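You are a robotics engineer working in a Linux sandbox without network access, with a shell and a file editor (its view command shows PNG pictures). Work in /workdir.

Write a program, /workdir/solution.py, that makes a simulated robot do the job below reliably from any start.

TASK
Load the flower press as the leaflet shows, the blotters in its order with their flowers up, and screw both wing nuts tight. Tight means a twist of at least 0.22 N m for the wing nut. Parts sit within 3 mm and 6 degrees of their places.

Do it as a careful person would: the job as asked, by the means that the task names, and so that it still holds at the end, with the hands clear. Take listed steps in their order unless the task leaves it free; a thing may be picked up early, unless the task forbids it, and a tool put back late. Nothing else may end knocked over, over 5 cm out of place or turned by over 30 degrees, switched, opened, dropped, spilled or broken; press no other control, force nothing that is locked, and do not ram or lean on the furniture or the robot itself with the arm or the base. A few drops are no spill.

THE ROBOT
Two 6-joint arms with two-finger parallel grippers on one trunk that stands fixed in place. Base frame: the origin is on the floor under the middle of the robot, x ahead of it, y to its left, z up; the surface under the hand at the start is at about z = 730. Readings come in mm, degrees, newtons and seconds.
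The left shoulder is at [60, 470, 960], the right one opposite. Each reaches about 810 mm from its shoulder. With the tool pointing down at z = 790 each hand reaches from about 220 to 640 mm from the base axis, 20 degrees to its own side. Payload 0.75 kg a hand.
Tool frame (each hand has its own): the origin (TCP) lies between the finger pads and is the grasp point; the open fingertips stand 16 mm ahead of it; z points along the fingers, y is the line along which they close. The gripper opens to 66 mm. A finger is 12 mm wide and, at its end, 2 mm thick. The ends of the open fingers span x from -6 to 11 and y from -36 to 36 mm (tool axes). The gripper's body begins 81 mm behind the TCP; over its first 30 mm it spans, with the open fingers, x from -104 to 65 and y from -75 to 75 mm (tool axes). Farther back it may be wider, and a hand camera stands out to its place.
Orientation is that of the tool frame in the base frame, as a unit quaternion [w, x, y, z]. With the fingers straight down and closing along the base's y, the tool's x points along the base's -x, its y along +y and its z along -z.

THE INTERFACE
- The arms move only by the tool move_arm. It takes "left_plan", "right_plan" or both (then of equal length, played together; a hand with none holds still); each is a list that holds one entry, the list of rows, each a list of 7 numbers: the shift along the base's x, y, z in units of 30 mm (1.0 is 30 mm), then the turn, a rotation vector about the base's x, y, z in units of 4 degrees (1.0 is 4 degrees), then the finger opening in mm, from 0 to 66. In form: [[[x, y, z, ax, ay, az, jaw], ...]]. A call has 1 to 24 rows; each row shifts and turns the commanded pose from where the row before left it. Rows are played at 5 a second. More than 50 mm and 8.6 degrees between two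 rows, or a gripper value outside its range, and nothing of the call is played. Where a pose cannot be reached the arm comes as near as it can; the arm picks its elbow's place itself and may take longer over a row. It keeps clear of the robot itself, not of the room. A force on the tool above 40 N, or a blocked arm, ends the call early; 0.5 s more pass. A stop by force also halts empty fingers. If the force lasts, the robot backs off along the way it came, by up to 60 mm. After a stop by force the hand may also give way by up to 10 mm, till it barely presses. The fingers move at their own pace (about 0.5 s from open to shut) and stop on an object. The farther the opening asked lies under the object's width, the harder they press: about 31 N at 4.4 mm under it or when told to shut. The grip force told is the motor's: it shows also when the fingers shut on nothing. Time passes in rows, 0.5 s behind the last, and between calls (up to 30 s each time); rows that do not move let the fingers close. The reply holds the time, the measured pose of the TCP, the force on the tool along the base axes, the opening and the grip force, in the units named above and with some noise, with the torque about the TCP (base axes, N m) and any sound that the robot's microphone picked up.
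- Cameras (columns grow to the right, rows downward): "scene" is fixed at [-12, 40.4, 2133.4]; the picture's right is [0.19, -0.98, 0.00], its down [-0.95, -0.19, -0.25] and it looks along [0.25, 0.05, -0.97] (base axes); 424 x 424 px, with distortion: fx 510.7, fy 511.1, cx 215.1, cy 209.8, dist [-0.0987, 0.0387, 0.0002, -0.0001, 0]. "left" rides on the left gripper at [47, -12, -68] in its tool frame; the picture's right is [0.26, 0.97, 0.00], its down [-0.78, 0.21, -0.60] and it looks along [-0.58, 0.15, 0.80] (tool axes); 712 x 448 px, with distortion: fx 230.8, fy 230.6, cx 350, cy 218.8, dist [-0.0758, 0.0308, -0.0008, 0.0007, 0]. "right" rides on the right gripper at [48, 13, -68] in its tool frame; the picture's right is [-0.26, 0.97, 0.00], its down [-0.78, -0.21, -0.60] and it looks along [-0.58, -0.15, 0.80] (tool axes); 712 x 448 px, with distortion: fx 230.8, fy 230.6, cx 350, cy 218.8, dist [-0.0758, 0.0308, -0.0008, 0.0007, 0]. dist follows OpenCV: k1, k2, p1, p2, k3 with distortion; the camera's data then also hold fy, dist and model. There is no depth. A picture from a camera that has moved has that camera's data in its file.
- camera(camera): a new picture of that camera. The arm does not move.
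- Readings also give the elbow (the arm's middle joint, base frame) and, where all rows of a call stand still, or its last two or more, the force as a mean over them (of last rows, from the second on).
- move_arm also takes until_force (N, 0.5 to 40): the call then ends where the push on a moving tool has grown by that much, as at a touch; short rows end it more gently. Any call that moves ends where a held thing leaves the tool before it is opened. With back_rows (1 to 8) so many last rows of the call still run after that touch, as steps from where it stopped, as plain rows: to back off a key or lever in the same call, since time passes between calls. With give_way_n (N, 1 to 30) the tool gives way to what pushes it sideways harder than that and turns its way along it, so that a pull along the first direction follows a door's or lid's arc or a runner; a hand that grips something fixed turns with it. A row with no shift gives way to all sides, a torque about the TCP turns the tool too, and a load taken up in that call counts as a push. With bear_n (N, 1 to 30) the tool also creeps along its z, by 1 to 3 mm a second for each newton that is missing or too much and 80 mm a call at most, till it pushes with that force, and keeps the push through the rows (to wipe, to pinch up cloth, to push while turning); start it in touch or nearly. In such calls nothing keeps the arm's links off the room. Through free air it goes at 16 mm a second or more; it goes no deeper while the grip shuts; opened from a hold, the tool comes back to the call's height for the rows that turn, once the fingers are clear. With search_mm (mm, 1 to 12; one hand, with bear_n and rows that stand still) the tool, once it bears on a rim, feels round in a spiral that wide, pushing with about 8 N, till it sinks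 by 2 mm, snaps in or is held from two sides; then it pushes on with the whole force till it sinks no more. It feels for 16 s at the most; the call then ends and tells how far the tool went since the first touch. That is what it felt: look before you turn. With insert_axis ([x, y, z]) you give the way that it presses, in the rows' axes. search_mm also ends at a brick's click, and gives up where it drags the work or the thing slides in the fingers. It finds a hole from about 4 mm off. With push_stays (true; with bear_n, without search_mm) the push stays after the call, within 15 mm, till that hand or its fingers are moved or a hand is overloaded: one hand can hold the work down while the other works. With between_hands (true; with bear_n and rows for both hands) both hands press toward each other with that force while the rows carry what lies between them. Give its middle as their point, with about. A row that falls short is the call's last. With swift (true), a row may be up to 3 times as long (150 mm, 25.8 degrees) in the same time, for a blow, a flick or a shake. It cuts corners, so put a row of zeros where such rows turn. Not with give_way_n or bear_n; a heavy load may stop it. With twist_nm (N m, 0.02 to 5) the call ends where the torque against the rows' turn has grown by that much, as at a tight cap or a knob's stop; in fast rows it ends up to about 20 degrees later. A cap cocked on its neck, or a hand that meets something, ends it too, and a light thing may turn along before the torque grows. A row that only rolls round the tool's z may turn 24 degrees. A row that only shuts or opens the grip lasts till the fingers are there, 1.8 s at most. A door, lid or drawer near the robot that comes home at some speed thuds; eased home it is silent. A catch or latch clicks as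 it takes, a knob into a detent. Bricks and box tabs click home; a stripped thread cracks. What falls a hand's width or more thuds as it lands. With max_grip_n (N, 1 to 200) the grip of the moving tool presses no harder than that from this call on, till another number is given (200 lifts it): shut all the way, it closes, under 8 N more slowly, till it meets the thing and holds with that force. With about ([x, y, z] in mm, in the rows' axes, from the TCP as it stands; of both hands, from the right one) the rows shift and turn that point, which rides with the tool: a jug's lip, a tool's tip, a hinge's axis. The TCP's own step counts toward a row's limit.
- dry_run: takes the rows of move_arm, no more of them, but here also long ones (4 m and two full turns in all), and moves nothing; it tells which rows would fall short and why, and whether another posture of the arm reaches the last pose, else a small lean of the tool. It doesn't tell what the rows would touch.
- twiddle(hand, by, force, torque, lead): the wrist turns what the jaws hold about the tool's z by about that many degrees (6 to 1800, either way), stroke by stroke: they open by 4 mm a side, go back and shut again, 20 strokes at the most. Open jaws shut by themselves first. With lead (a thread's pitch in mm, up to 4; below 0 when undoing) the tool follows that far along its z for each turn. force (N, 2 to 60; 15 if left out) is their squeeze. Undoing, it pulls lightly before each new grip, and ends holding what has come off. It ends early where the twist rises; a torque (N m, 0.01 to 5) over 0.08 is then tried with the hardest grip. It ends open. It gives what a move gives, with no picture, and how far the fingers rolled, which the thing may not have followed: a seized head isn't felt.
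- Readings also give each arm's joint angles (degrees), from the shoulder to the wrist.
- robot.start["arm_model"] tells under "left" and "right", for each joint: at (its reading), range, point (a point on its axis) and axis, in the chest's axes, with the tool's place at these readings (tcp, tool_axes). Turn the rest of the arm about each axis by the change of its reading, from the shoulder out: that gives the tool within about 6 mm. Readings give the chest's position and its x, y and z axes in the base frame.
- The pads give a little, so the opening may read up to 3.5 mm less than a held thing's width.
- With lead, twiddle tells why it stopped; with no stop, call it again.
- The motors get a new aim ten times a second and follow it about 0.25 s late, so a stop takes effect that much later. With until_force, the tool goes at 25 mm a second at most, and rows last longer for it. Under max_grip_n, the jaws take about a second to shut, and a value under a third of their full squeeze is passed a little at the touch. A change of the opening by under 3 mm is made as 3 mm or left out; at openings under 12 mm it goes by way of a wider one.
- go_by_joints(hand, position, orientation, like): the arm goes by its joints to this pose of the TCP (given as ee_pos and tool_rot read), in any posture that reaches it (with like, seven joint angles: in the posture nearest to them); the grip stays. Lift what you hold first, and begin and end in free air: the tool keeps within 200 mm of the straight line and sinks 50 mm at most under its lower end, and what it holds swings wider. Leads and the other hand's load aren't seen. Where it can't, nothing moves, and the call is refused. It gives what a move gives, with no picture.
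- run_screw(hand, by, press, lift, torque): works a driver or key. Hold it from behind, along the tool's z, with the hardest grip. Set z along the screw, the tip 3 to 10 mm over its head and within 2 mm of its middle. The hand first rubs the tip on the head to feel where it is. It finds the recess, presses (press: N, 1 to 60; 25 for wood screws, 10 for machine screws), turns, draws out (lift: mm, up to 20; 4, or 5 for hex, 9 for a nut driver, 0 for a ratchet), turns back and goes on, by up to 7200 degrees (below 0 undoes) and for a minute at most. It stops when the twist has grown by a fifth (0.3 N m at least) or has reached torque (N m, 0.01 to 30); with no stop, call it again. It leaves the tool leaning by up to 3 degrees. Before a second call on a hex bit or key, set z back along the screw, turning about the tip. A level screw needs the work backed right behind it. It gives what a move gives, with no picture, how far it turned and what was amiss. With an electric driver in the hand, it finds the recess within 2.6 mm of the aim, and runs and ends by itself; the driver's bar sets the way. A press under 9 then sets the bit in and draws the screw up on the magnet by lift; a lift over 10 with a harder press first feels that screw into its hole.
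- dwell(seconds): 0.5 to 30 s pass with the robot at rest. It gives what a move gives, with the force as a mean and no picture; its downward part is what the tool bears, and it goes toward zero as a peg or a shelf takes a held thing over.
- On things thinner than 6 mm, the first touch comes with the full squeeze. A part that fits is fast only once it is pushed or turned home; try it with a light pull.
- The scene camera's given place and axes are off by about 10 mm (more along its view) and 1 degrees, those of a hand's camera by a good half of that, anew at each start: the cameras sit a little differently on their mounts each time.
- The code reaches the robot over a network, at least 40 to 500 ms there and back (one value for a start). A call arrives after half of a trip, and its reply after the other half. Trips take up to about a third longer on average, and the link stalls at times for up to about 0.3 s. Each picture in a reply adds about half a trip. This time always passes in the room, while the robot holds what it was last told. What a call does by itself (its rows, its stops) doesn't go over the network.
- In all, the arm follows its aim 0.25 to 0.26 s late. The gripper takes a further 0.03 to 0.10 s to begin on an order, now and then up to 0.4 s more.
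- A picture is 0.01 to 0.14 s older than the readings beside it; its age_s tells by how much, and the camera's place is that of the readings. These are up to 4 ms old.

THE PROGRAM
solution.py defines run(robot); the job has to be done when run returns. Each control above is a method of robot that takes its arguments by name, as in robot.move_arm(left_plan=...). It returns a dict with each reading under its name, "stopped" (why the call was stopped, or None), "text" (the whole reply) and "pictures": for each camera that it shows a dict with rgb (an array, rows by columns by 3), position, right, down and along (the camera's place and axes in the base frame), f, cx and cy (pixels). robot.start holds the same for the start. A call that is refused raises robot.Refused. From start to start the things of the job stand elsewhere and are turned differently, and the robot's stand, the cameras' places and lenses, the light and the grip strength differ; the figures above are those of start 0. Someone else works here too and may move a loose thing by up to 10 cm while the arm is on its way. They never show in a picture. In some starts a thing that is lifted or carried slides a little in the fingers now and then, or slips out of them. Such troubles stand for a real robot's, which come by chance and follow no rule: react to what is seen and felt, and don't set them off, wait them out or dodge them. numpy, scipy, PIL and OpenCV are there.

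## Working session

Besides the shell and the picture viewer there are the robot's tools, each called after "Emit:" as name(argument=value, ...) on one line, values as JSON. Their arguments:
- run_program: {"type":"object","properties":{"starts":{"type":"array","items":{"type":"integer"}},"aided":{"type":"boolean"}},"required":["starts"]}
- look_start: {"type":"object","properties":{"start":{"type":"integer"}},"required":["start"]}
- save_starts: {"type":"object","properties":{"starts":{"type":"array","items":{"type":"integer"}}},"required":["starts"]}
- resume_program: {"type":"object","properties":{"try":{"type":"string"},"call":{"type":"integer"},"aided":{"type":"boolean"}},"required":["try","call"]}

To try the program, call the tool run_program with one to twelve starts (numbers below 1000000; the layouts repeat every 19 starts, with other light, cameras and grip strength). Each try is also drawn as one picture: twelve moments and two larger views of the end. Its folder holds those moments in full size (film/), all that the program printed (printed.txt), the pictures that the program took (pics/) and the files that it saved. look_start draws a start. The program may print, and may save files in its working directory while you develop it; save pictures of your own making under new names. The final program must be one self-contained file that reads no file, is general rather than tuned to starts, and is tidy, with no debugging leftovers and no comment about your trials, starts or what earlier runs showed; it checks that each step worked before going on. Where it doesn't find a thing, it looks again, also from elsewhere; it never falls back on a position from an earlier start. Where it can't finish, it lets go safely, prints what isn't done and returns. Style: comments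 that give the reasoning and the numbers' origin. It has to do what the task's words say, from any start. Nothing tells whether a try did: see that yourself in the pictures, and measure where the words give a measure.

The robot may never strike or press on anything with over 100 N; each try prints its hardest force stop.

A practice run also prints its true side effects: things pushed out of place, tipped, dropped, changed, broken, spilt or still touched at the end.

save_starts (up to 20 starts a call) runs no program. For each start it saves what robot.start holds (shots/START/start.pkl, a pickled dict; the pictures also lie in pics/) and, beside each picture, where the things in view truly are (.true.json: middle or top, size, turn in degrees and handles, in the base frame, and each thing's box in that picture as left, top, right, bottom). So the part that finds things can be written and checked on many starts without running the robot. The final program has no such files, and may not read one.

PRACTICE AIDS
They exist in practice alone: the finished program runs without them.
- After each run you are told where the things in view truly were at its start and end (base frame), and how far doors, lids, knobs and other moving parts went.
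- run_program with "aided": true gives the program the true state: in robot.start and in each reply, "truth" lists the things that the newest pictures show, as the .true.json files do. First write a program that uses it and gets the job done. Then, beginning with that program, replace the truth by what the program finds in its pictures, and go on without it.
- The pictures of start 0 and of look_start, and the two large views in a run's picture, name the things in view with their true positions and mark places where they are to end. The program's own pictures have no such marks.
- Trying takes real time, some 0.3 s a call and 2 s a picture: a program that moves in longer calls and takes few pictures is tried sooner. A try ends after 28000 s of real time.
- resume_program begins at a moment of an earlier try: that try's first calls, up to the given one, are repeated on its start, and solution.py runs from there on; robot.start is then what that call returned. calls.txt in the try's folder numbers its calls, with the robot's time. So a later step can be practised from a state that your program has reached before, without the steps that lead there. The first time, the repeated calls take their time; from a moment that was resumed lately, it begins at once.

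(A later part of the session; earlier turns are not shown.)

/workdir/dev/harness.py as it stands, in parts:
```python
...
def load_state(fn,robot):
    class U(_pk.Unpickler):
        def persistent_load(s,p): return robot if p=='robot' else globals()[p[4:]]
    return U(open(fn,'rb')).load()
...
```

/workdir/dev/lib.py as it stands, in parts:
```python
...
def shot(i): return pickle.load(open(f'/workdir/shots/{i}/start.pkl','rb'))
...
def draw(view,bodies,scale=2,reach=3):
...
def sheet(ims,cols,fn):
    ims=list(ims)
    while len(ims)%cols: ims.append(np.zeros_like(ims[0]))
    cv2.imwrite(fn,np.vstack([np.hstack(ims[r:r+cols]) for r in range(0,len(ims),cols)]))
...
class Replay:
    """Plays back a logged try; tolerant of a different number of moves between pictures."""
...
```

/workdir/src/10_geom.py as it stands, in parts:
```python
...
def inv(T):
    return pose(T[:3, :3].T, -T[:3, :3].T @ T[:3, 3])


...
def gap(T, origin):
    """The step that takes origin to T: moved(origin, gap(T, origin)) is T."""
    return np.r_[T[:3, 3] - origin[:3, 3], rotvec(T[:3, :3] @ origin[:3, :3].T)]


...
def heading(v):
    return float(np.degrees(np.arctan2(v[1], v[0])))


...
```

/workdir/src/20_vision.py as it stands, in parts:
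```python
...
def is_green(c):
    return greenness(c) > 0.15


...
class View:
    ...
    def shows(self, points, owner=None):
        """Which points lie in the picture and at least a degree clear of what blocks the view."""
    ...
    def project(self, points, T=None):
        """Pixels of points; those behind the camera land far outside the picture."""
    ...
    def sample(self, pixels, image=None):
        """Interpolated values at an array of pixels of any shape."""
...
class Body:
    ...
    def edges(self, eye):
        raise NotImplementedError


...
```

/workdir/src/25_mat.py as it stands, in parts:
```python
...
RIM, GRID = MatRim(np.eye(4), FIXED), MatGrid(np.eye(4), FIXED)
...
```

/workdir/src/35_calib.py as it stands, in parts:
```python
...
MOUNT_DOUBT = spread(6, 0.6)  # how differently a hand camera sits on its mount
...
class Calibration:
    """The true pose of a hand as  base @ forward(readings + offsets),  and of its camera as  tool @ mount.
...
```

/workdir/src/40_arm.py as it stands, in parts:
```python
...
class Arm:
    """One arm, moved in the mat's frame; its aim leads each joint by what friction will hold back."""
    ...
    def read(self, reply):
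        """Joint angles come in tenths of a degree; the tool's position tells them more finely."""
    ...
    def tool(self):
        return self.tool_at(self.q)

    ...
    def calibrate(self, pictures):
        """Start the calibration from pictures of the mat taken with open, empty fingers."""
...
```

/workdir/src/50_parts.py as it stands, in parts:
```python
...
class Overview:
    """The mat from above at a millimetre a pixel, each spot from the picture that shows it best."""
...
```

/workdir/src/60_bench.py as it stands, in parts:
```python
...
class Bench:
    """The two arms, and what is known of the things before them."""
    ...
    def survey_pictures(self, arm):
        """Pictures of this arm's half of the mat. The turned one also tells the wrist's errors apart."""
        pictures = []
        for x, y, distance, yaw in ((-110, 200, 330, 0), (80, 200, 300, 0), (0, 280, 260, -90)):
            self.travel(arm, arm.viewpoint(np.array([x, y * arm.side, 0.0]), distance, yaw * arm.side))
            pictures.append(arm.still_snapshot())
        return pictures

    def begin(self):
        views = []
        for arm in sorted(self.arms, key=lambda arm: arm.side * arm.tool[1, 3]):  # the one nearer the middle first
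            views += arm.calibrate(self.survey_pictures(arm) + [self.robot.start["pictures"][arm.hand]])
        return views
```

Emit:
run_program(starts=[29,30,32,33,34,37], aided=true)

```text
start 29: the program ran to its end; ended at 73 s after 37 calls; force stops 0; side effects: none; picture: runs/027_start29/film.png
truly, at the start (base frame, mm): corrugated card middle [256.0, 310.0, 751.0], turned -90.0 degrees; white blotter middle [339.0, -250.0, 751.0], turned -90.0 degrees; corrugated card middle [422.0, 310.0, 751.0], turned -90.0 degrees; pink blotter middle [505.0, -250.0, 751.0], turned -90.0 degrees; corrugated card middle [256.0, -250.0, 751.0], turned -90.0 degrees; blue blotter middle [339.0, 310.0, 751.0], turned -90.0 degrees; corrugated card middle [505.0, 310.0, 751.0], turned -90.0 degrees; press top board middle [422.0, -250.0, 755.0], turned -90.0 degrees; washer middle [275.0, 145.0, 748.0], turned -90.0 degrees; washer middle [275.0, -85.0, 748.0], turned -90.0 degrees; wing nut middle [213.0, 96.0, 746.0], turned 148.0 degrees; wing nut middle [200.0, 159.0, 740.0], turned 60.0 degrees; press base middle [400.0, 30.0, 774.0], turned -90.0 degrees; green craft board middle [380.0, 30.0, 739.0], turned -90.0 degrees
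truly, at the end (base frame, mm): corrugated card middle [256.0, 310.0, 751.0], turned -90.0 degrees; white blotter middle [339.0, -250.0, 751.0], turned -90.0 degrees; corrugated card middle [422.0, 310.0, 751.0], turned -90.0 degrees; pink blotter middle [505.0, -250.0, 751.0], turned -90.0 degrees; corrugated card middle [256.0, -250.0, 751.0], turned -90.0 degrees; blue blotter middle [339.0, 310.0, 751.0], turned -90.0 degrees; corrugated card middle [505.0, 310.0, 751.0], turned -90.0 degrees; press top board middle [422.0, -250.0, 755.0], turned -90.0 degrees; washer middle [275.0, 145.0, 748.0], turned -90.0 degrees; washer middle [275.0, -85.0, 748.0], turned -90.0 degrees; wing nut middle [213.0, 96.0, 746.0], turned 148.0 degrees; wing nut middle [200.0, 159.0, 740.0], turned 60.0 degrees; green craft board middle [380.0, 30.0, 739.0], turned -90.0 degrees; press base middle [400.0, 30.0, 774.0], turned -90.0 degrees; teal painting shirt middle [472.0, -729.0, 762.0], its own corners (two of the hem, then the upper outer ends) [[551.0, -725.0, 731.0], [479.0, -733.0, 731.0], [423.0, -631.0, 731.0], [527.0, -806.0, 731.0]], the middle of its top edge [388.0, -707.0, 735.0], 20% lying open
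done

start 30: the program ran to its end; ended at 64 s after 35 calls; force stops 0; side effects: none; picture: runs/027_start30/film.png
truly, at the start (base frame, mm): corrugated card middle [355.0, 360.0, 751.0], turned -90.0 degrees; white blotter middle [439.0, -200.0, 751.0], turned -90.0 degrees; corrugated card middle [521.0, 360.0, 751.0], turned -90.0 degrees; pink blotter middle [605.0, -200.0, 751.0], turned -90.0 degrees; corrugated card middle [356.0, -200.0, 751.0], turned -90.0 degrees; blue blotter middle [438.0, 360.0, 751.0], turned -90.0 degrees; corrugated card middle [604.0, 360.0, 751.0], turned -90.0 degrees; press top board middle [522.0, -200.0, 755.0], turned -90.0 degrees; washer middle [375.0, 195.0, 748.0], turned -90.0 degrees; washer middle [375.0, -35.0, 748.0], turned -90.0 degrees; wing nut middle [621.0, 50.0, 746.0], turned 21.0 degrees; wing nut middle [584.0, 190.0, 746.0], turned -43.0 degrees; press base middle [500.0, 80.0, 774.0], turned -90.0 degrees; green craft board middle [480.0, 80.0, 739.0], turned -90.0 degrees
truly, at the end (base frame, mm): corrugated card middle [355.0, 360.0, 751.0], turned -90.0 degrees; white blotter middle [439.0, -200.0, 751.0], turned -90.0 degrees; corrugated card middle [521.0, 360.0, 751.0], turned -90.0 degrees; pink blotter middle [605.0, -200.0, 751.0], turned -90.0 degrees; corrugated card middle [356.0, -200.0, 751.0], turned -90.0 degrees; blue blotter middle [438.0, 360.0, 751.0], turned -90.0 degrees; corrugated card middle [604.0, 360.0, 751.0], turned -90.0 degrees; press top board middle [522.0, -200.0, 755.0], turned -90.0 degrees; washer middle [375.0, 195.0, 748.0], turned -90.0 degrees; washer middle [375.0, -35.0, 748.0], turned -90.0 degrees; wing nut middle [621.0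, 50.0, 746.0], turned 21.0 degrees; wing nut middle [584.0, 190.0, 746.0], turned -43.0 degrees; press base middle [500.0, 80.0, 774.0], turned -90.0 degrees; green craft board middle [480.0, 80.0, 739.0], turned -90.0 degrees; flower press leaflet middle [777.0, 111.0, 863.0], turned -94.0 degrees; teal painting shirt middle [572.0, -679.0, 762.0], its own corners (two of the hem, then the upper outer ends) [[651.0, -674.0, 731.0], [579.0, -683.0, 731.0], [523.0, -581.0, 731.0], [627.0, -756.0, 731.0]], the middle of its top edge [488.0, -657.0, 735.0], 20% lying open
done

start 32: the program ran to its end; ended at 86 s after 37 calls; force stops 0; side effects: none; picture: runs/027_start32/film.png
truly, at the start (base frame, mm): corrugated card middle [306.0, 310.0, 751.0], turned -90.0 degrees; white blotter middle [389.0, -250.0, 751.0], turned -90.0 degrees; corrugated card middle [472.0, 310.0, 751.0], turned -90.0 degrees; pink blotter middle [555.0, -250.0, 751.0], turned -90.0 degrees; corrugated card middle [306.0, -250.0, 751.0], turned -90.0 degrees; blue blotter middle [389.0, 310.0, 751.0], turned -90.0 degrees; corrugated card middle [555.0, 310.0, 751.0], turned -90.0 degrees; press top board middle [472.0, -250.0, 755.0], turned -90.0 degrees; washer middle [325.0, 145.0, 748.0], turned -90.0 degrees; washer middle [325.0, -85.0, 748.0], turned -90.0 degrees; wing nut middle [554.0, 105.0, 746.0], turned 88.0 degrees; wing nut middle [255.0, 113.0, 740.0], turned 90.0 degrees; press base middle [450.0, 30.0, 774.0], turned -90.0 degrees; green craft board middle [430.0, 30.0, 739.0], turned -90.0 degrees
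truly, at the end (base frame, mm): corrugated card middle [306.0, 310.0, 751.0], turned -90.0 degrees; white blotter middle [389.0, -250.0, 751.0], turned -90.0 degrees; corrugated card middle [472.0, 310.0, 751.0], turned -90.0 degrees; pink blotter middle [555.0, -250.0, 751.0], turned -90.0 degrees; corrugated card middle [306.0, -250.0, 751.0], turned -90.0 degrees; blue blotter middle [389.0, 310.0, 751.0], turned -90.0 degrees; corrugated card middle [555.0, 310.0, 751.0], turned -90.0 degrees; press top board middle [472.0, -250.0, 755.0], turned -90.0 degrees; washer middle [325.0, 145.0, 748.0], turned -90.0 degrees; washer middle [325.0, -85.0, 748.0], turned -90.0 degrees; wing nut middle [554.0, 105.0, 746.0], turned 88.0 degrees; wing nut middle [255.0, 113.0, 740.0], turned 90.0 degrees; green craft board middle [430.0, 30.0, 739.0], turned -90.0 degrees; press base middle [450.0, 30.0, 774.0], turned -90.0 degrees; teal painting shirt middle [522.0, -729.0, 762.0], its own corners (two of the hem, then the upper outer ends) [[601.0, -725.0, 731.0], [529.0, -733.0, 731.0], [473.0, -631.0, 731.0], [577.0, -806.0, 731.0]], the middle of its top edge [438.0, -707.0, 735.0], 20% lying open
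done

start 33: the program ran to its end; ended at 74 s after 37 calls; force stops 0; side effects: none; picture: runs/027_start33/film.png
truly, at the start (base frame, mm): corrugated card middle [305.0, 310.0, 751.0], turned -90.0 degrees; white blotter middle [389.0, -250.0, 751.0], turned -90.0 degrees; corrugated card middle [471.0, 310.0, 751.0], turned -90.0 degrees; pink blotter middle [555.0, -250.0, 751.0], turned -90.0 degrees; corrugated card middle [306.0, -250.0, 751.0], turned -90.0 degrees; blue blotter middle [388.0, 310.0, 751.0], turned -90.0 degrees; corrugated card middle [554.0, 310.0, 751.0], turned -90.0 degrees; press top board middle [472.0, -250.0, 755.0], turned -90.0 degrees; washer middle [325.0, 145.0, 748.0], turned -90.0 degrees; washer middle [325.0, -85.0, 748.0], turned -90.0 degrees; wing nut middle [556.0, 163.0, 746.0], turned 132.0 degrees; wing nut middle [251.0, 212.0, 737.0], turned 94.0 degrees; press base middle [450.0, 30.0, 774.0], turned -90.0 degrees; green craft board middle [430.0, 30.0, 739.0], turned -90.0 degrees; flower press leaflet middle [750.0, -61.0, 863.0], turned -95.0 degrees
truly, at the end (base frame, mm): corrugated card middle [305.0, 310.0, 751.0], turned -90.0 degrees; white blotter middle [389.0, -250.0, 751.0], turned -90.0 degrees; corrugated card middle [471.0, 310.0, 751.0], turned -90.0 degrees; pink blotter middle [555.0, -250.0, 751.0], turned -90.0 degrees; corrugated card middle [306.0, -250.0, 751.0], turned -90.0 degrees; blue blotter middle [388.0, 310.0, 751.0], turned -90.0 degrees; corrugated card middle [554.0, 310.0, 751.0], turned -90.0 degrees; press top board middle [472.0, -250.0, 755.0], turned -90.0 degrees; washer middle [325.0, 145.0, 748.0], turned -90.0 degrees; washer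 middle [325.0, -85.0, 748.0], turned -90.0 degrees; wing nut middle [556.0, 163.0, 746.0], turned 132.0 degrees; wing nut middle [251.0, 212.0, 737.0], turned 94.0 degrees; green craft board middle [430.0, 30.0, 739.0], turned -90.0 degrees; press base middle [450.0, 30.0, 774.0], turned -90.0 degrees; teal painting shirt middle [522.0, -729.0, 762.0], its own corners (two of the hem, then the upper outer ends) [[601.0, -724.0, 731.0], [529.0, -733.0, 731.0], [473.0, -631.0, 731.0], [577.0, -806.0, 731.0]], the middle of its top edge [438.0, -707.0, 735.0], 20% lying open
done

start 34: the program ran to its end; ended at 82 s after 35 calls; force stops 0; side effects: none; picture: runs/027_start34/film.png
truly, at the start (base frame, mm): corrugated card middle [356.0, 360.0, 751.0], turned -90.0 degrees; white blotter middle [439.0, -200.0, 751.0], turned -90.0 degrees; corrugated card middle [522.0, 360.0, 751.0], turned -90.0 degrees; pink blotter middle [605.0, -200.0, 751.0], turned -90.0 degrees; corrugated card middle [356.0, -200.0, 751.0], turned -90.0 degrees; blue blotter middle [439.0, 360.0, 751.0], turned -90.0 degrees; corrugated card middle [605.0, 360.0, 751.0], turned -90.0 degrees; press top board middle [522.0, -200.0, 755.0], turned -90.0 degrees; washer middle [375.0, 195.0, 748.0], turned -90.0 degrees; washer middle [375.0, -35.0, 748.0], turned -90.0 degrees; wing nut middle [421.0, 160.0, 746.0], turned 132.0 degrees; wing nut middle [600.0, 234.0, 746.0], turned 75.0 degrees; press base middle [500.0, 80.0, 774.0], turned -90.0 degrees; green craft board middle [480.0, 80.0, 739.0], turned -90.0 degrees
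truly, at the end (base frame, mm): corrugated card middle [356.0, 360.0, 751.0], turned -90.0 degrees; white blotter middle [439.0, -200.0, 751.0], turned -90.0 degrees; corrugated card middle [522.0, 360.0, 751.0], turned -90.0 degrees; pink blotter middle [605.0, -200.0, 751.0], turned -90.0 degrees; corrugated card middle [356.0, -200.0, 751.0], turned -90.0 degrees; blue blotter middle [439.0, 360.0, 751.0], turned -90.0 degrees; corrugated card middle [605.0, 360.0, 751.0], turned -90.0 degrees; press top board middle [522.0, -200.0, 755.0], turned -90.0 degrees; washer middle [375.0, 195.0, 748.0], turned -90.0 degrees; washer middle [375.0, -35.0, 748.0], turned -90.0 degrees; wing nut middle [421.0, 160.0, 746.0], turned 132.0 degrees; wing nut middle [600.0, 234.0, 746.0], turned 75.0 degrees; press base middle [500.0, 80.0, 774.0], turned -90.0 degrees; green craft board middle [480.0, 80.0, 739.0], turned -90.0 degrees; flower press leaflet middle [785.0, -50.0, 863.0], turned -88.0 degrees; teal painting shirt middle [572.0, -679.0, 762.0], its own corners (two of the hem, then the upper outer ends) [[651.0, -675.0, 731.0], [579.0, -683.0, 731.0], [523.0, -581.0, 731.0], [627.0, -756.0, 731.0]], the middle of its top edge [488.0, -657.0, 735.0], 20% lying open
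done

start 37: the program ran to its end; ended at 75 s after 35 calls; force stops 0; side effects: none; picture: runs/027_start37/film.png
truly, at the start (base frame, mm): corrugated card middle [256.0, 410.0, 751.0], turned -90.0 degrees; white blotter middle [339.0, -150.0, 751.0], turned -90.0 degrees; corrugated card middle [422.0, 410.0, 751.0], turned -90.0 degrees; pink blotter middle [505.0, -150.0, 751.0], turned -90.0 degrees; corrugated card middle [256.0, -150.0, 751.0], turned -90.0 degrees; blue blotter middle [339.0, 410.0, 751.0], turned -90.0 degrees; corrugated card middle [505.0, 410.0, 751.0], turned -90.0 degrees; press top board middle [422.0, -150.0, 755.0], turned -90.0 degrees; washer middle [275.0, 245.0, 748.0], turned -90.0 degrees; washer middle [275.0, 15.0, 748.0], turned -90.0 degrees; wing nut middle [204.0, 192.0, 738.0], turned 64.0 degrees; wing nut middle [511.0, 252.0, 746.0], turned 130.0 degrees; press base middle [400.0, 130.0, 774.0], turned -90.0 degrees; green craft board middle [380.0, 130.0, 739.0], turned -90.0 degrees
truly, at the end (base frame, mm): corrugated card middle [256.0, 410.0, 751.0], turned -90.0 degrees; white blotter middle [339.0, -150.0, 751.0], turned -90.0 degrees; corrugated card middle [422.0, 410.0, 751.0], turned -90.0 degrees; pink blotter middle [505.0, -150.0, 751.0], turned -90.0 degrees; corrugated card middle [256.0, -150.0, 751.0], turned -90.0 degrees; blue blotter middle [339.0, 410.0, 751.0], turned -90.0 degrees; corrugated card middle [505.0, 410.0, 751.0], turned -90.0 degrees; press top board middle [422.0, -150.0, 755.0], turned -90.0 degrees; washer middle [275.0, 245.0, 748.0], turned -90.0 degrees; washer middle [275.0, 15.0, 748.0], turned -90.0 degrees; wing nut middle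 [204.0, 192.0, 738.0], turned 64.0 degrees; wing nut middle [511.0, 252.0, 746.0], turned 130.0 degrees; press base middle [400.0, 130.0, 774.0], turned -90.0 degrees; green craft board middle [380.0, 130.0, 739.0], turned -90.0 degrees; flower press leaflet middle [716.0, 73.0, 863.0], turned -102.0 degrees; teal painting shirt middle [472.0, -629.0, 762.0], its own corners (two of the hem, then the upper outer ends) [[551.0, -625.0, 731.0], [479.0, -633.0, 731.0], [423.0, -531.0, 731.0], [527.0, -706.0, 731.0]], the middle of its top edge [388.0, -607.0, 735.0], 20% lying open
done
```

```bash
cd /workdir && cat > tmp/d1.py <<'E'
exec(open('/workdir/dev/lib.py').read())
DS={int(d.split('start')[1]):load_state(d+'/data.pkl',None) for d in sorted(glob.glob('runs/02[67]_start*'))}
ims=[]
for s in (25,26,30,37):
    o=Overview(DS[s]['survey'],7);ims.append(np.clip(o.rgb[::-1,::-1,::-1],0,255).astype(np.uint8))
sheet(ims,2,'tmp/a.png')
ims=[]
for s in (19,21,25,28,30,37):
    for v in DS[s]['leaf'][:1]: ims.append(np.clip(v.rgb[::-1,::-1,::-1],0,255).astype(np.uint8))
sheet(ims,2,'tmp/b.png')
for s,D in DS.items(): print(s,len(D['survey']),[v.locked for v in D['leaf']],[[v.locked for v in n[2]] for n in D['nuts']])
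E
python3 tmp/d1.py
```

```text
19 8 [False, False] [[True, True], [True, True]]
20 8 [False, False] [[True, True], [True, True]]
21 8 [False, False] [[True, True], [True, True]]
22 8 [False, False] [[True, True], [True, True]]
23 8 [False, False] [[True, True], [True, True]]
24 8 [False, False] [[True, True], [True, True]]
25 8 [False, False] [[True, True], [True, True]]
26 8 [False, False] [[True, True], [True, True]]
27 8 [False, False] [[True, True], [True, True]]
28 4 [False, False] [[True, True], [False, True]]
29 8 [False, False] [[True, True], [True, True]]
30 8 [False] [[True, True], [True, True]]
32 8 [False, False] [[True, True], [True, True]]
33 8 [False, False] [[True, True], [True, True]]
34 8 [False] [[True, True], [True, True]]
37 8 [False] [[True, True], [True, True]]
```

View /workdir/tmp/a.png

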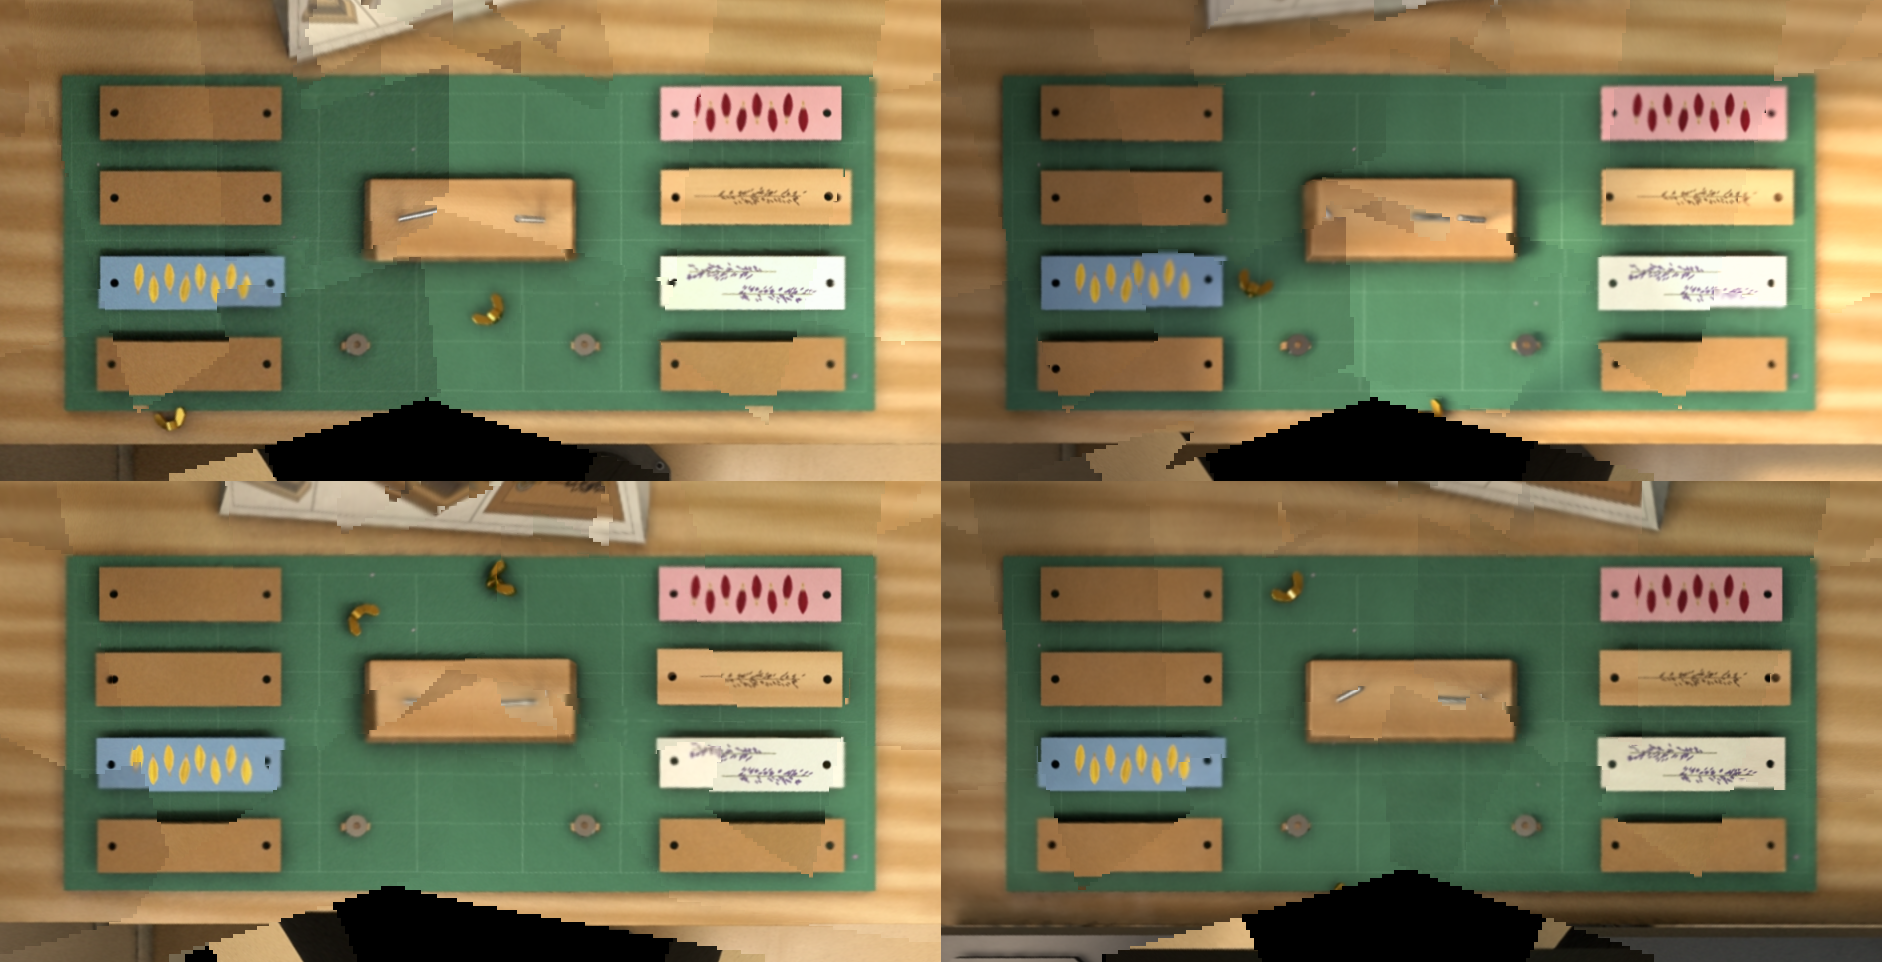

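View /workdir/tmp/b.png

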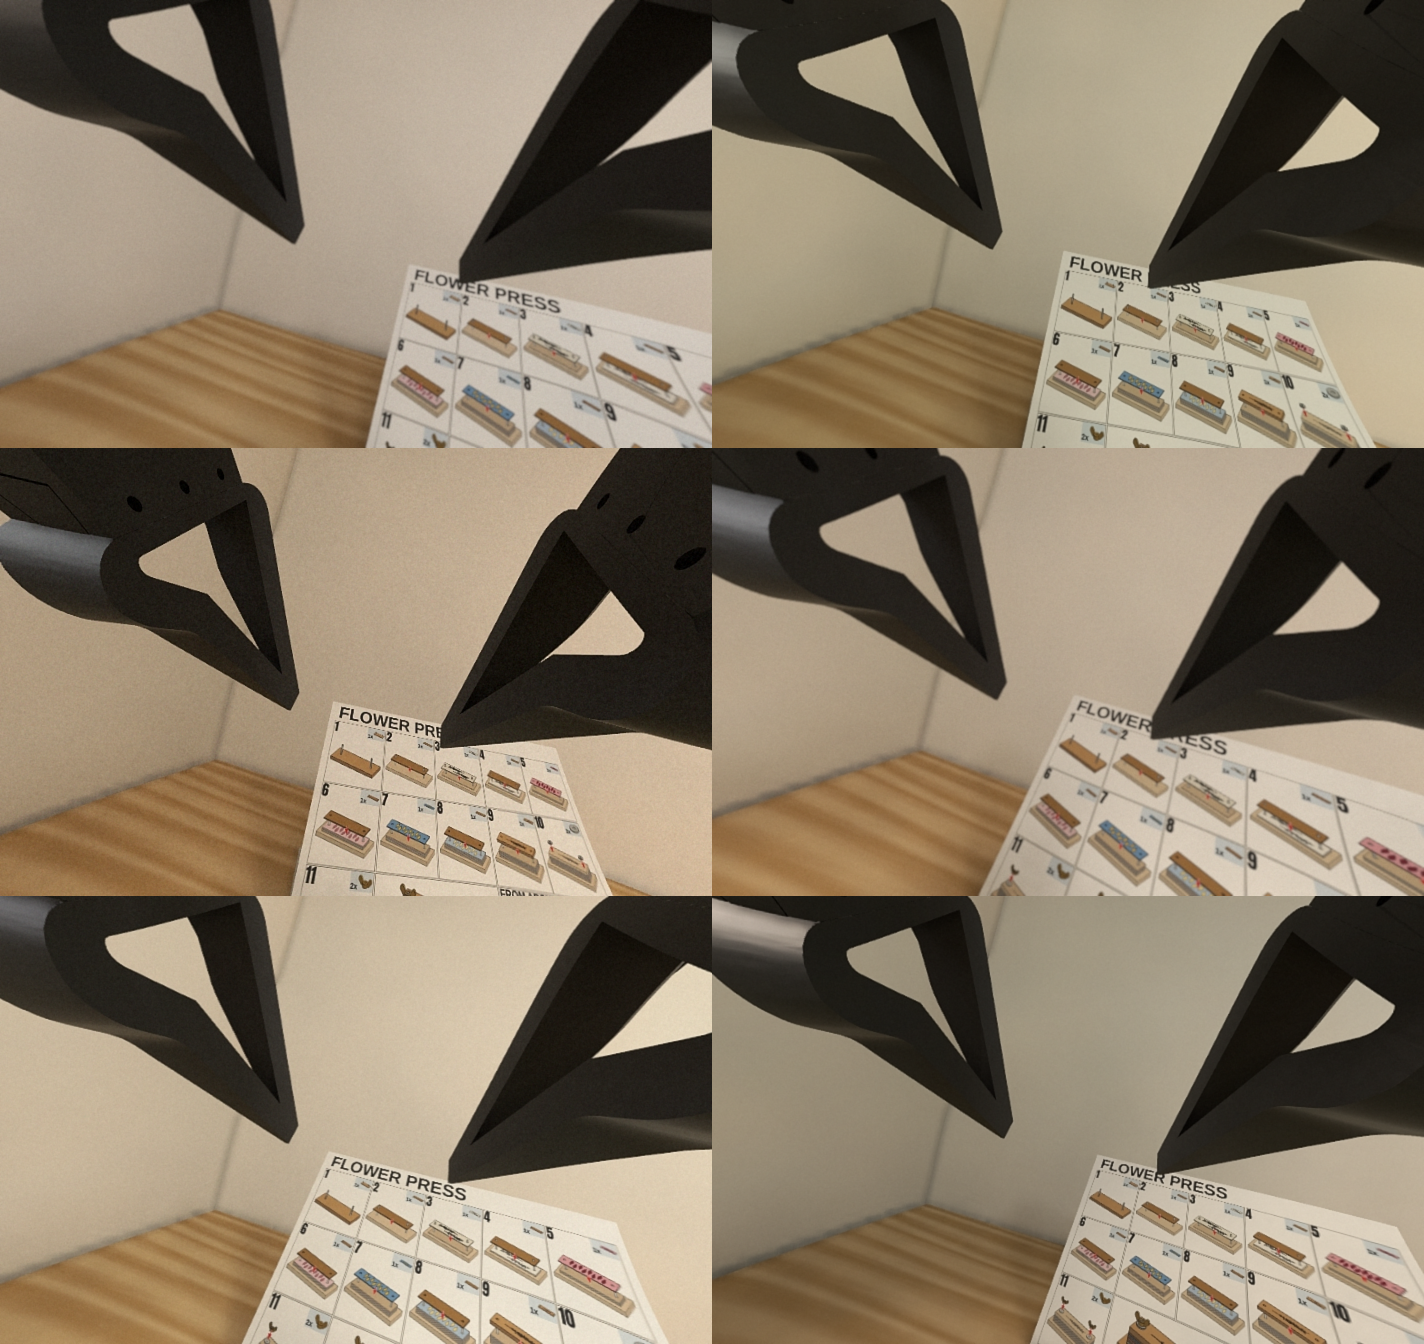

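```bash
cd /workdir && cat > tmp/d2.py <<'E'
exec(open('/workdir/dev/lib.py').read())
for i in range(19):
    s=shot(i);print(i,np.round(s['left_ee_pos']),np.round(s['right_ee_pos']))
R=Replay('runs/026_start28')
b=Bench(R)
print(inv(b.arms[0].base)[:3,3],heading(inv(b.arms[0].base)[:3,0]))
o=Arm.look
def look(s,p=None):
    v=o(s,p);print(s.hand,v.locked,v.dbg,s.calibration.offsets);V.append(v);return v
V=[];Arm.look=look
b.begin()
for a in b.arms: print(gap(a.calibration.mount,a.nominal_mount))
sheet([cv2.resize(draw(v,[RIM,GRID],1),None,fx=.8,fy=.8) for v in V[:12]],3,'tmp/a.png')
E
python3 tmp/d2.py
```

```text
0 [451. 356. 986.] [ 285.  -48. 1057.]
1 [ 354.  222. 1060.] [340. -92. 978.]
2 [ 314.  162. 1067.] [ 277.  -80. 1083.]
3 [ 391.  284. 1065.] [ 282.  -62. 1064.]
4 [ 369.  195. 1011.] [ 339.  -94. 1008.]
5 [352. 224. 986.] [ 339.  -96. 1010.]
6 [ 336.  248. 1044.] [ 281.  -69. 1079.]
7 [370. 191. 976.] [ 284.  -50. 1029.]
8 [369. 196. 995.] [ 334. -112. 1016.]
9 [ 390.  288. 1002.] [ 282.  -61. 1076.]
10 [408. 255. 979.] [ 281.  -66. 1080.]
11 [378. 232. 976.] [ 348.  -54. 1004.]
12 [ 370.  194. 1027.] [ 276.  -83. 1045.]
13 [413. 256. 990.] [ 284.  -50. 1062.]
14 [ 343.  238. 1079.] [ 283.  -54. 1047.]
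15 [ 370.  307. 1014.] [338. -96. 975.]
16 [ 425.  275. 1019.] [340. -95. 999.]
17 [ 376.  313. 1018.] [ 286.  -38. 1042.]
18 [342. 394. 977.] [352.   9. 952.]
[496.89  53.4  739.  ] -2.0
right True (296, np.float64(148.0), 4, array([57.66, 31.38,  1.47,  2.16,  0.58, -2.31]), '7.57') [-1.19  0.26 -0.69  1.77 -1.07  1.38]
right True (167, np.float64(70.0), 12, array([ 1.03, -3.67,  0.27, -0.43,  0.21, -0.03]), '1.25') [-1.81  0.04 -0.43  1.56 -1.36  0.06]
right True (209, 15, 3, array([-0.15, -1.03, -0.22, -0.1 ,  0.17,  0.06]), '0.61') [-1.86  0.09 -0.15  1.49 -1.62 -0.04]
right True (347, 15, 2, array([-0.03, -1.13,  0.54,  0.17, -0.05, -0.01]), '0.26') [-1.8  -0.17 -0.52  1.34 -1.15  0.01]
left False (69, np.float64(97.60000000000001), 1, array([ 2.14, 30.29,  1.17, -1.41,  1.51, -0.23]), '7.70') [0. 0. 0. 0. 0. 0.]
left False (27, np.float64(62.800000000000004), 7, array([50.7 ,  5.14, 11.48, -7.08, -2.39, -2.79]), '9.08') [0. 0. 0. 0. 0. 0.]
left False (56, np.float64(152.8), 9, array([ 82.18, -44.08,  -6.27,  -5.86,   1.34,  -1.6 ]), '9.76') [0. 0. 0. 0. 0. 0.]
left False (86, np.float64(101.60000000000001), 1, array([ 6.54, 28.79,  1.27, -1.7 ,  1.28, -0.52]), '7.43') [0. 0. 0. 0. 0. 0.]
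left False (72, np.float64(100.80000000000001), 1, array([ 2.02, 30.21,  1.17, -1.39,  1.5 , -0.27]), '7.70') [0. 0. 0. 0. 0. 0.]
left False (27, np.float64(62.800000000000004), 7, array([50.85,  6.53, 11.06, -7.28, -2.37, -2.84]), '9.08') [0. 0. 0. 0. 0. 0.]
left False (56, np.float64(152.8), 8, array([ 81.03, -43.91,  -6.54,  -5.89,   1.11,  -1.62]), '9.76') [0. 0. 0. 0. 0. 0.]
left False (86, np.float64(101.60000000000001), 1, array([ 6.15, 28.7 ,  1.25, -1.69,  1.24, -0.51]), '7.43') [0. 0. 0. 0. 0. 0.]
[ 0.76 -0.65 -4.11 -0.01  0.43 -0.77]
[ 3.75  0.28 -5.28 -0.02 -0.49 -0.32]
```

View /workdir/tmp/a.png

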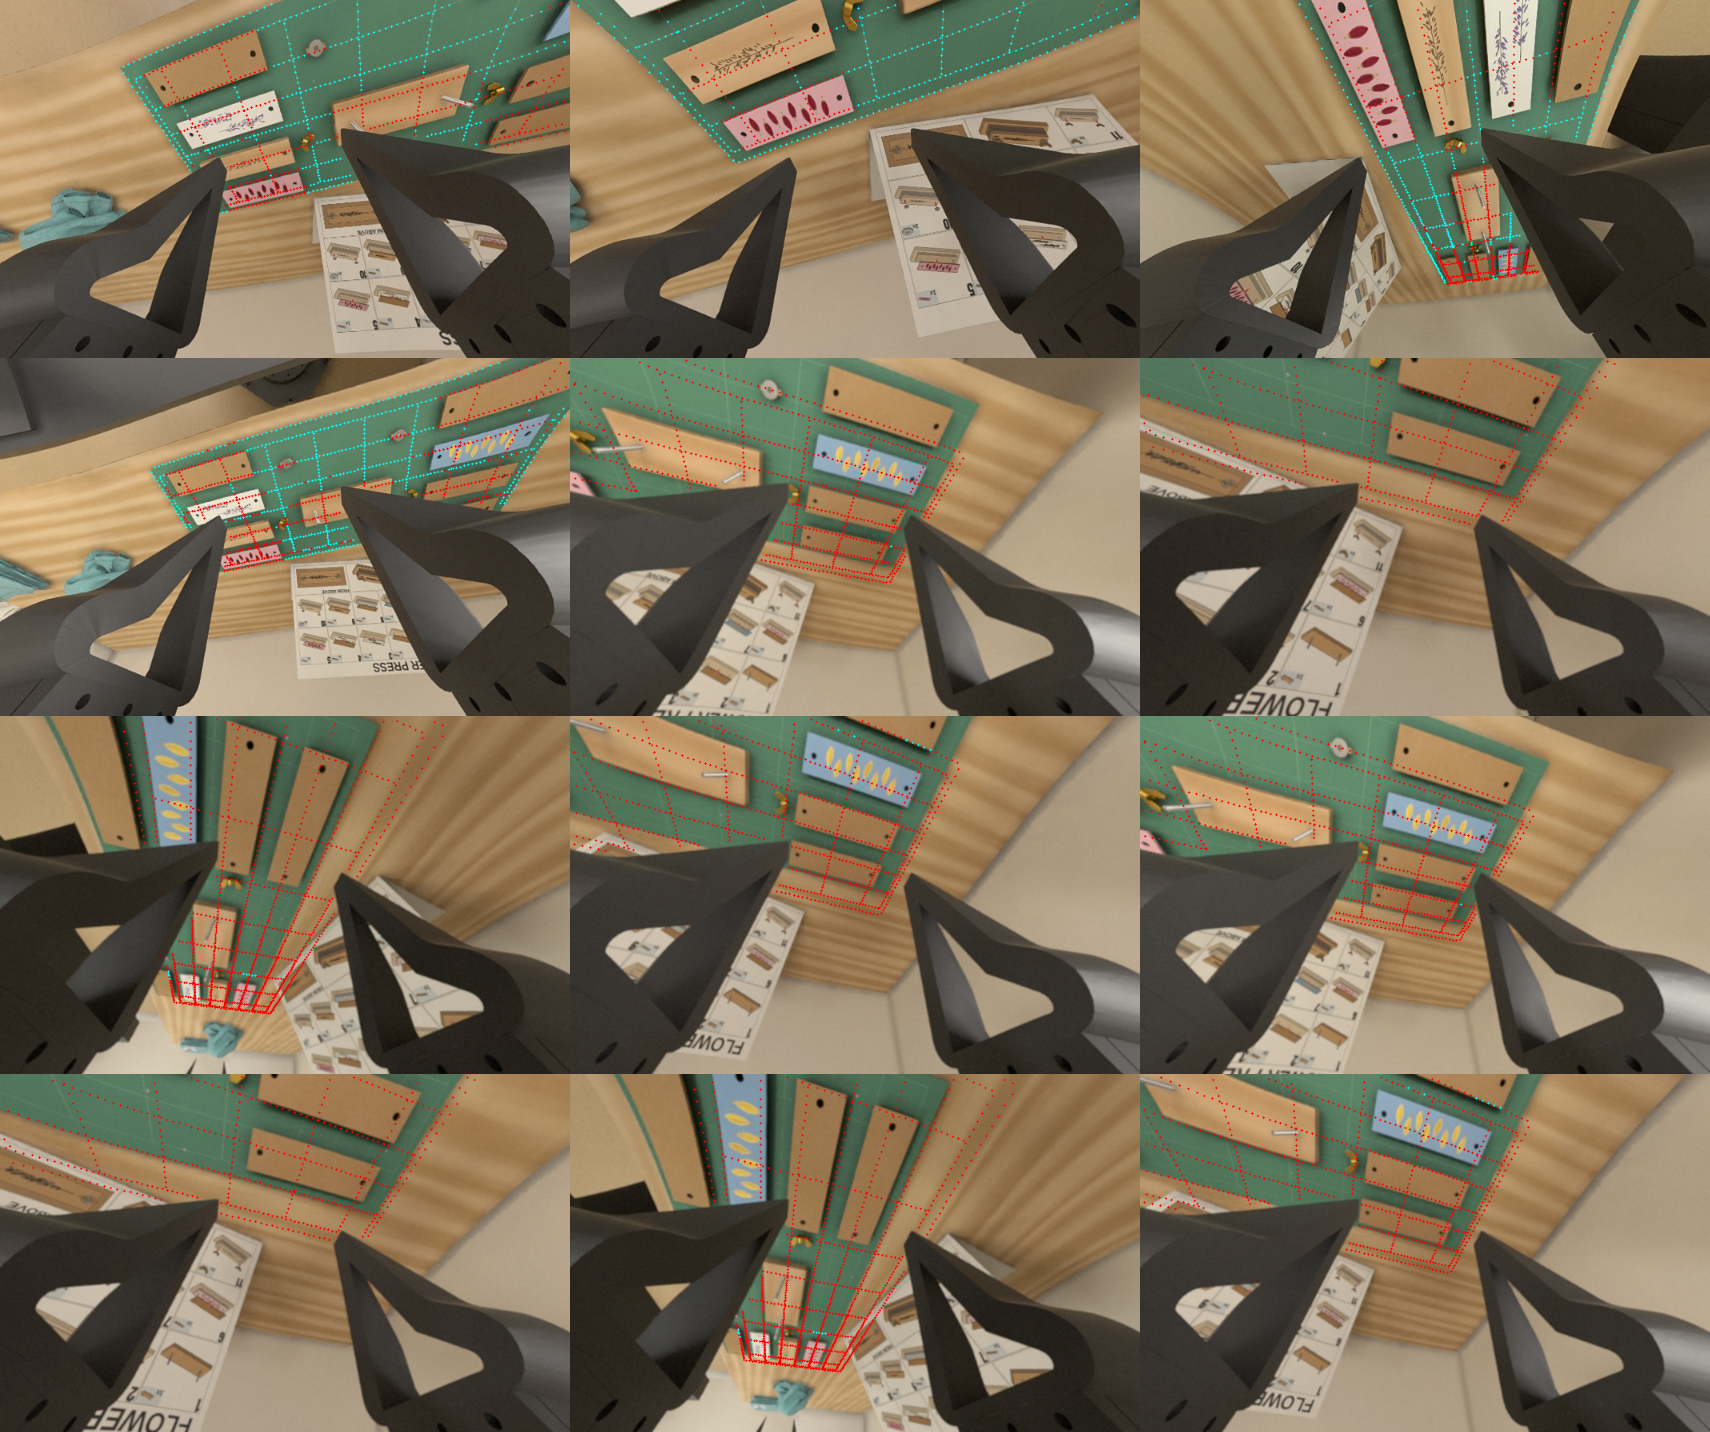

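```bash
cd /workdir && cat > tmp/d3.py <<'E'
exec(open('/workdir/dev/lib.py').read())
for d in sorted(glob.glob('runs/02[67]_start*')):
    R=Replay(d);b=Bench(R);out=[]
    o=lock_on_mat
    def L(v):
        r=o(v);S=np.vstack([e[1] for e in GRID.edges(v.eye)]);bare=is_green(v.sample(v.project(S[v.shows(S)]))).sum()
        out.append('%s%d/%d'%('' if r is not None else '!',100*GRID.seen/bare,100*RIM.share));return r
    lock_on_mat=L
    arms=sorted(b.arms,key=lambda arm: arm.side * arm.tool[1, 3]);e=inv(arms[0].base)[:3,3]
    for k,arm in enumerate(arms):
        if k: arm.calibration=Calibration(arm.chain,arms[0].base,arm.nominal_mount,MOUNT_DOUBT)
        arm.calibrate(b.survey_pictures(arm)+[R.start['pictures'][arm.hand]]);out.append('|')
    lock_on_mat=o
    print(d[-2:],(e-inv(arms[0].base)[:3,3])[:2].round(),gap(arms[0].base,arms[1].base).round(1),*out)
E
time python3 tmp/d3.py
```

```text
19 [-13.  12.] [ 8.6 -3.8  5.  -0.5 -0.2  0.8] 80/63 96/100 59/61 81/74 | 65/38 85/100 48/56 64/62 |
20 [ 9. -6.] [ 3.5 -3.4 -1.5  0.1 -0.3 -0.7] 78/76 94/100 64/57 75/80 | 83/71 92/100 65/59 87/100 |
21 [-21.  17.] [-8.  -8.4  5.8 -0.3  0.1  0.5] 65/65 87/100 52/62 70/64 | 78/78 83/95 63/57 75/72 |
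22 [1. 0.] [ 3.6 -8.3  0.7 -0.2  0.  -0.2] 81/80 89/100 54/59 78/88 | 69/78 90/100 52/58 72/77 |
23 [-4. -1.] [-7.5 10.   0.3  0.7  0.3 -0.6] 57/77 83/100 44/57 51/78 | 69/79 86/100 50/59 67/77 |
24 [24. 15.] [ 4.   6.3 -2.1  0.2 -0.   0.5] 87/78 94/100 63/59 79/81 | 80/75 91/100 57/59 86/75 |
25 [ 3. 19.] [ 5.7 -3.7  2.9 -0.1 -0.1  0.3] 85/79 94/100 62/66 81/73 | 80/77 87/100 63/67 87/100 |
26 [ 3. 33.] [-8.   4.8 -5.2  0.4 -0.  -0.4] 66/75 94/100 63/69 61/72 | 76/78 91/100 54/56 74/83 |
27 [8. 5.] [-1.2  6.1 -5.4  0.3 -0.6 -0.5] 78/78 92/100 60/61 77/71 | 82/79 91/100 56/59 78/78 |
28 [45. 31.] [-29.  -16.6   3.4  -0.5   0.3   1.2] !20/46 !19/100 !6/62 74/84 80/65 96/100 61/79 | 76/73 68/65 39/60 81/100 |
29 [16. -9.] [ 1.  -4.2  2.7 -0.1  0.1 -0. ] 84/76 96/100 62/63 77/70 | 83/68 94/100 67/65 94/100 |
30 [17.  2.] [-9.3 -8.6 -2.5 -0.4 -0.1  0.5] 87/77 85/98 67/64 84/78 | 82/76 91/98 55/58 80/75 |
32 [-13.  -3.] [17.  -6.4  3.1 -0.1 -0.2 -0.6] 68/79 92/100 51/57 73/80 | 62/70 80/100 53/57 57/82 |
33 [-11. -14.] [-9.7 -8.   3.2 -0.3  0.5 -0. ] 82/79 87/100 57/61 78/85 | 79/79 89/100 63/59 89/100 |
34 [ 2. 26.] [ -7.1 -15.4  -1.   -0.4  -0.1  -0.1] 75/79 80/100 55/56 53/83 | 81/80 95/100 64/61 82/76 |
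37 [9. 8.] [ 9.7 -2.9  6.3 -0.  -0.2  0.2] 80/78 87/100 57/58 76/73 | 82/70 90/100 62/59 86/100 |
real	1m34.907s
user	1m34.194s
sys	0m0.733s
```

```bash
cd /workdir && cat > tmp/d4.py <<'E'
exec(open('/workdir/dev/lib.py').read())
R=Replay('runs/026_start28');b=Bench(R)
arms=b.arms[::-1];V=[]
for k,arm in enumerate(arms):
    if k: arm.calibration=Calibration(arm.chain,arms[0].base,arm.nominal_mount,MOUNT_DOUBT)
    W=arm.calibrate(b.survey_pictures(arm)+[R.start['pictures'][arm.hand]]);V+=W
    print(inv(arm.base)[:3,3],arm.calibration.offsets,[v.dbg for v in W])
sheet([draw(v,[RIM,GRID],1) for v in V[4:]],2,'tmp/a.png')
E
python3 tmp/d4.py
```

```text
[451.18  22.92 743.56] [-1.8  -0.17 -0.52  1.34 -1.15  0.01] [(296, np.float64(148.0), 4, array([57.66, 31.38,  1.47,  2.16,  0.58, -2.31]), '7.57'), (167, np.float64(70.0), 12, array([ 1.03, -3.67,  0.27, -0.43,  0.21, -0.03]), '1.25'), (209, 15, 3, array([-0.15, -1.03, -0.22, -0.1 ,  0.17,  0.06]), '0.61'), (347, 15, 2, array([-0.03, -1.13,  0.54,  0.17, -0.05, -0.01]), '0.26')]
[425.67  21.51 745.03] [ 0.11 -0.2  -0.56  2.12  0.87  0.85] [(220, np.float64(114.80000000000001), 1, array([24.84, -3.54,  5.07, -1.19,  0.9 , -0.04]), '7.78'), (88, np.float64(51.6), 32, array([-1.02,  2.25, -0.36, -0.8 , -0.63, -0.24]), '1.33'), (130, 15, 7, array([ 2.63, -0.84,  0.75,  0.41,  0.05,  0.06]), '0.69'), (218, 15, 1, array([-0.35,  0.27,  0.11, -0.05,  0.04, -0.01]), '0.19')]
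```

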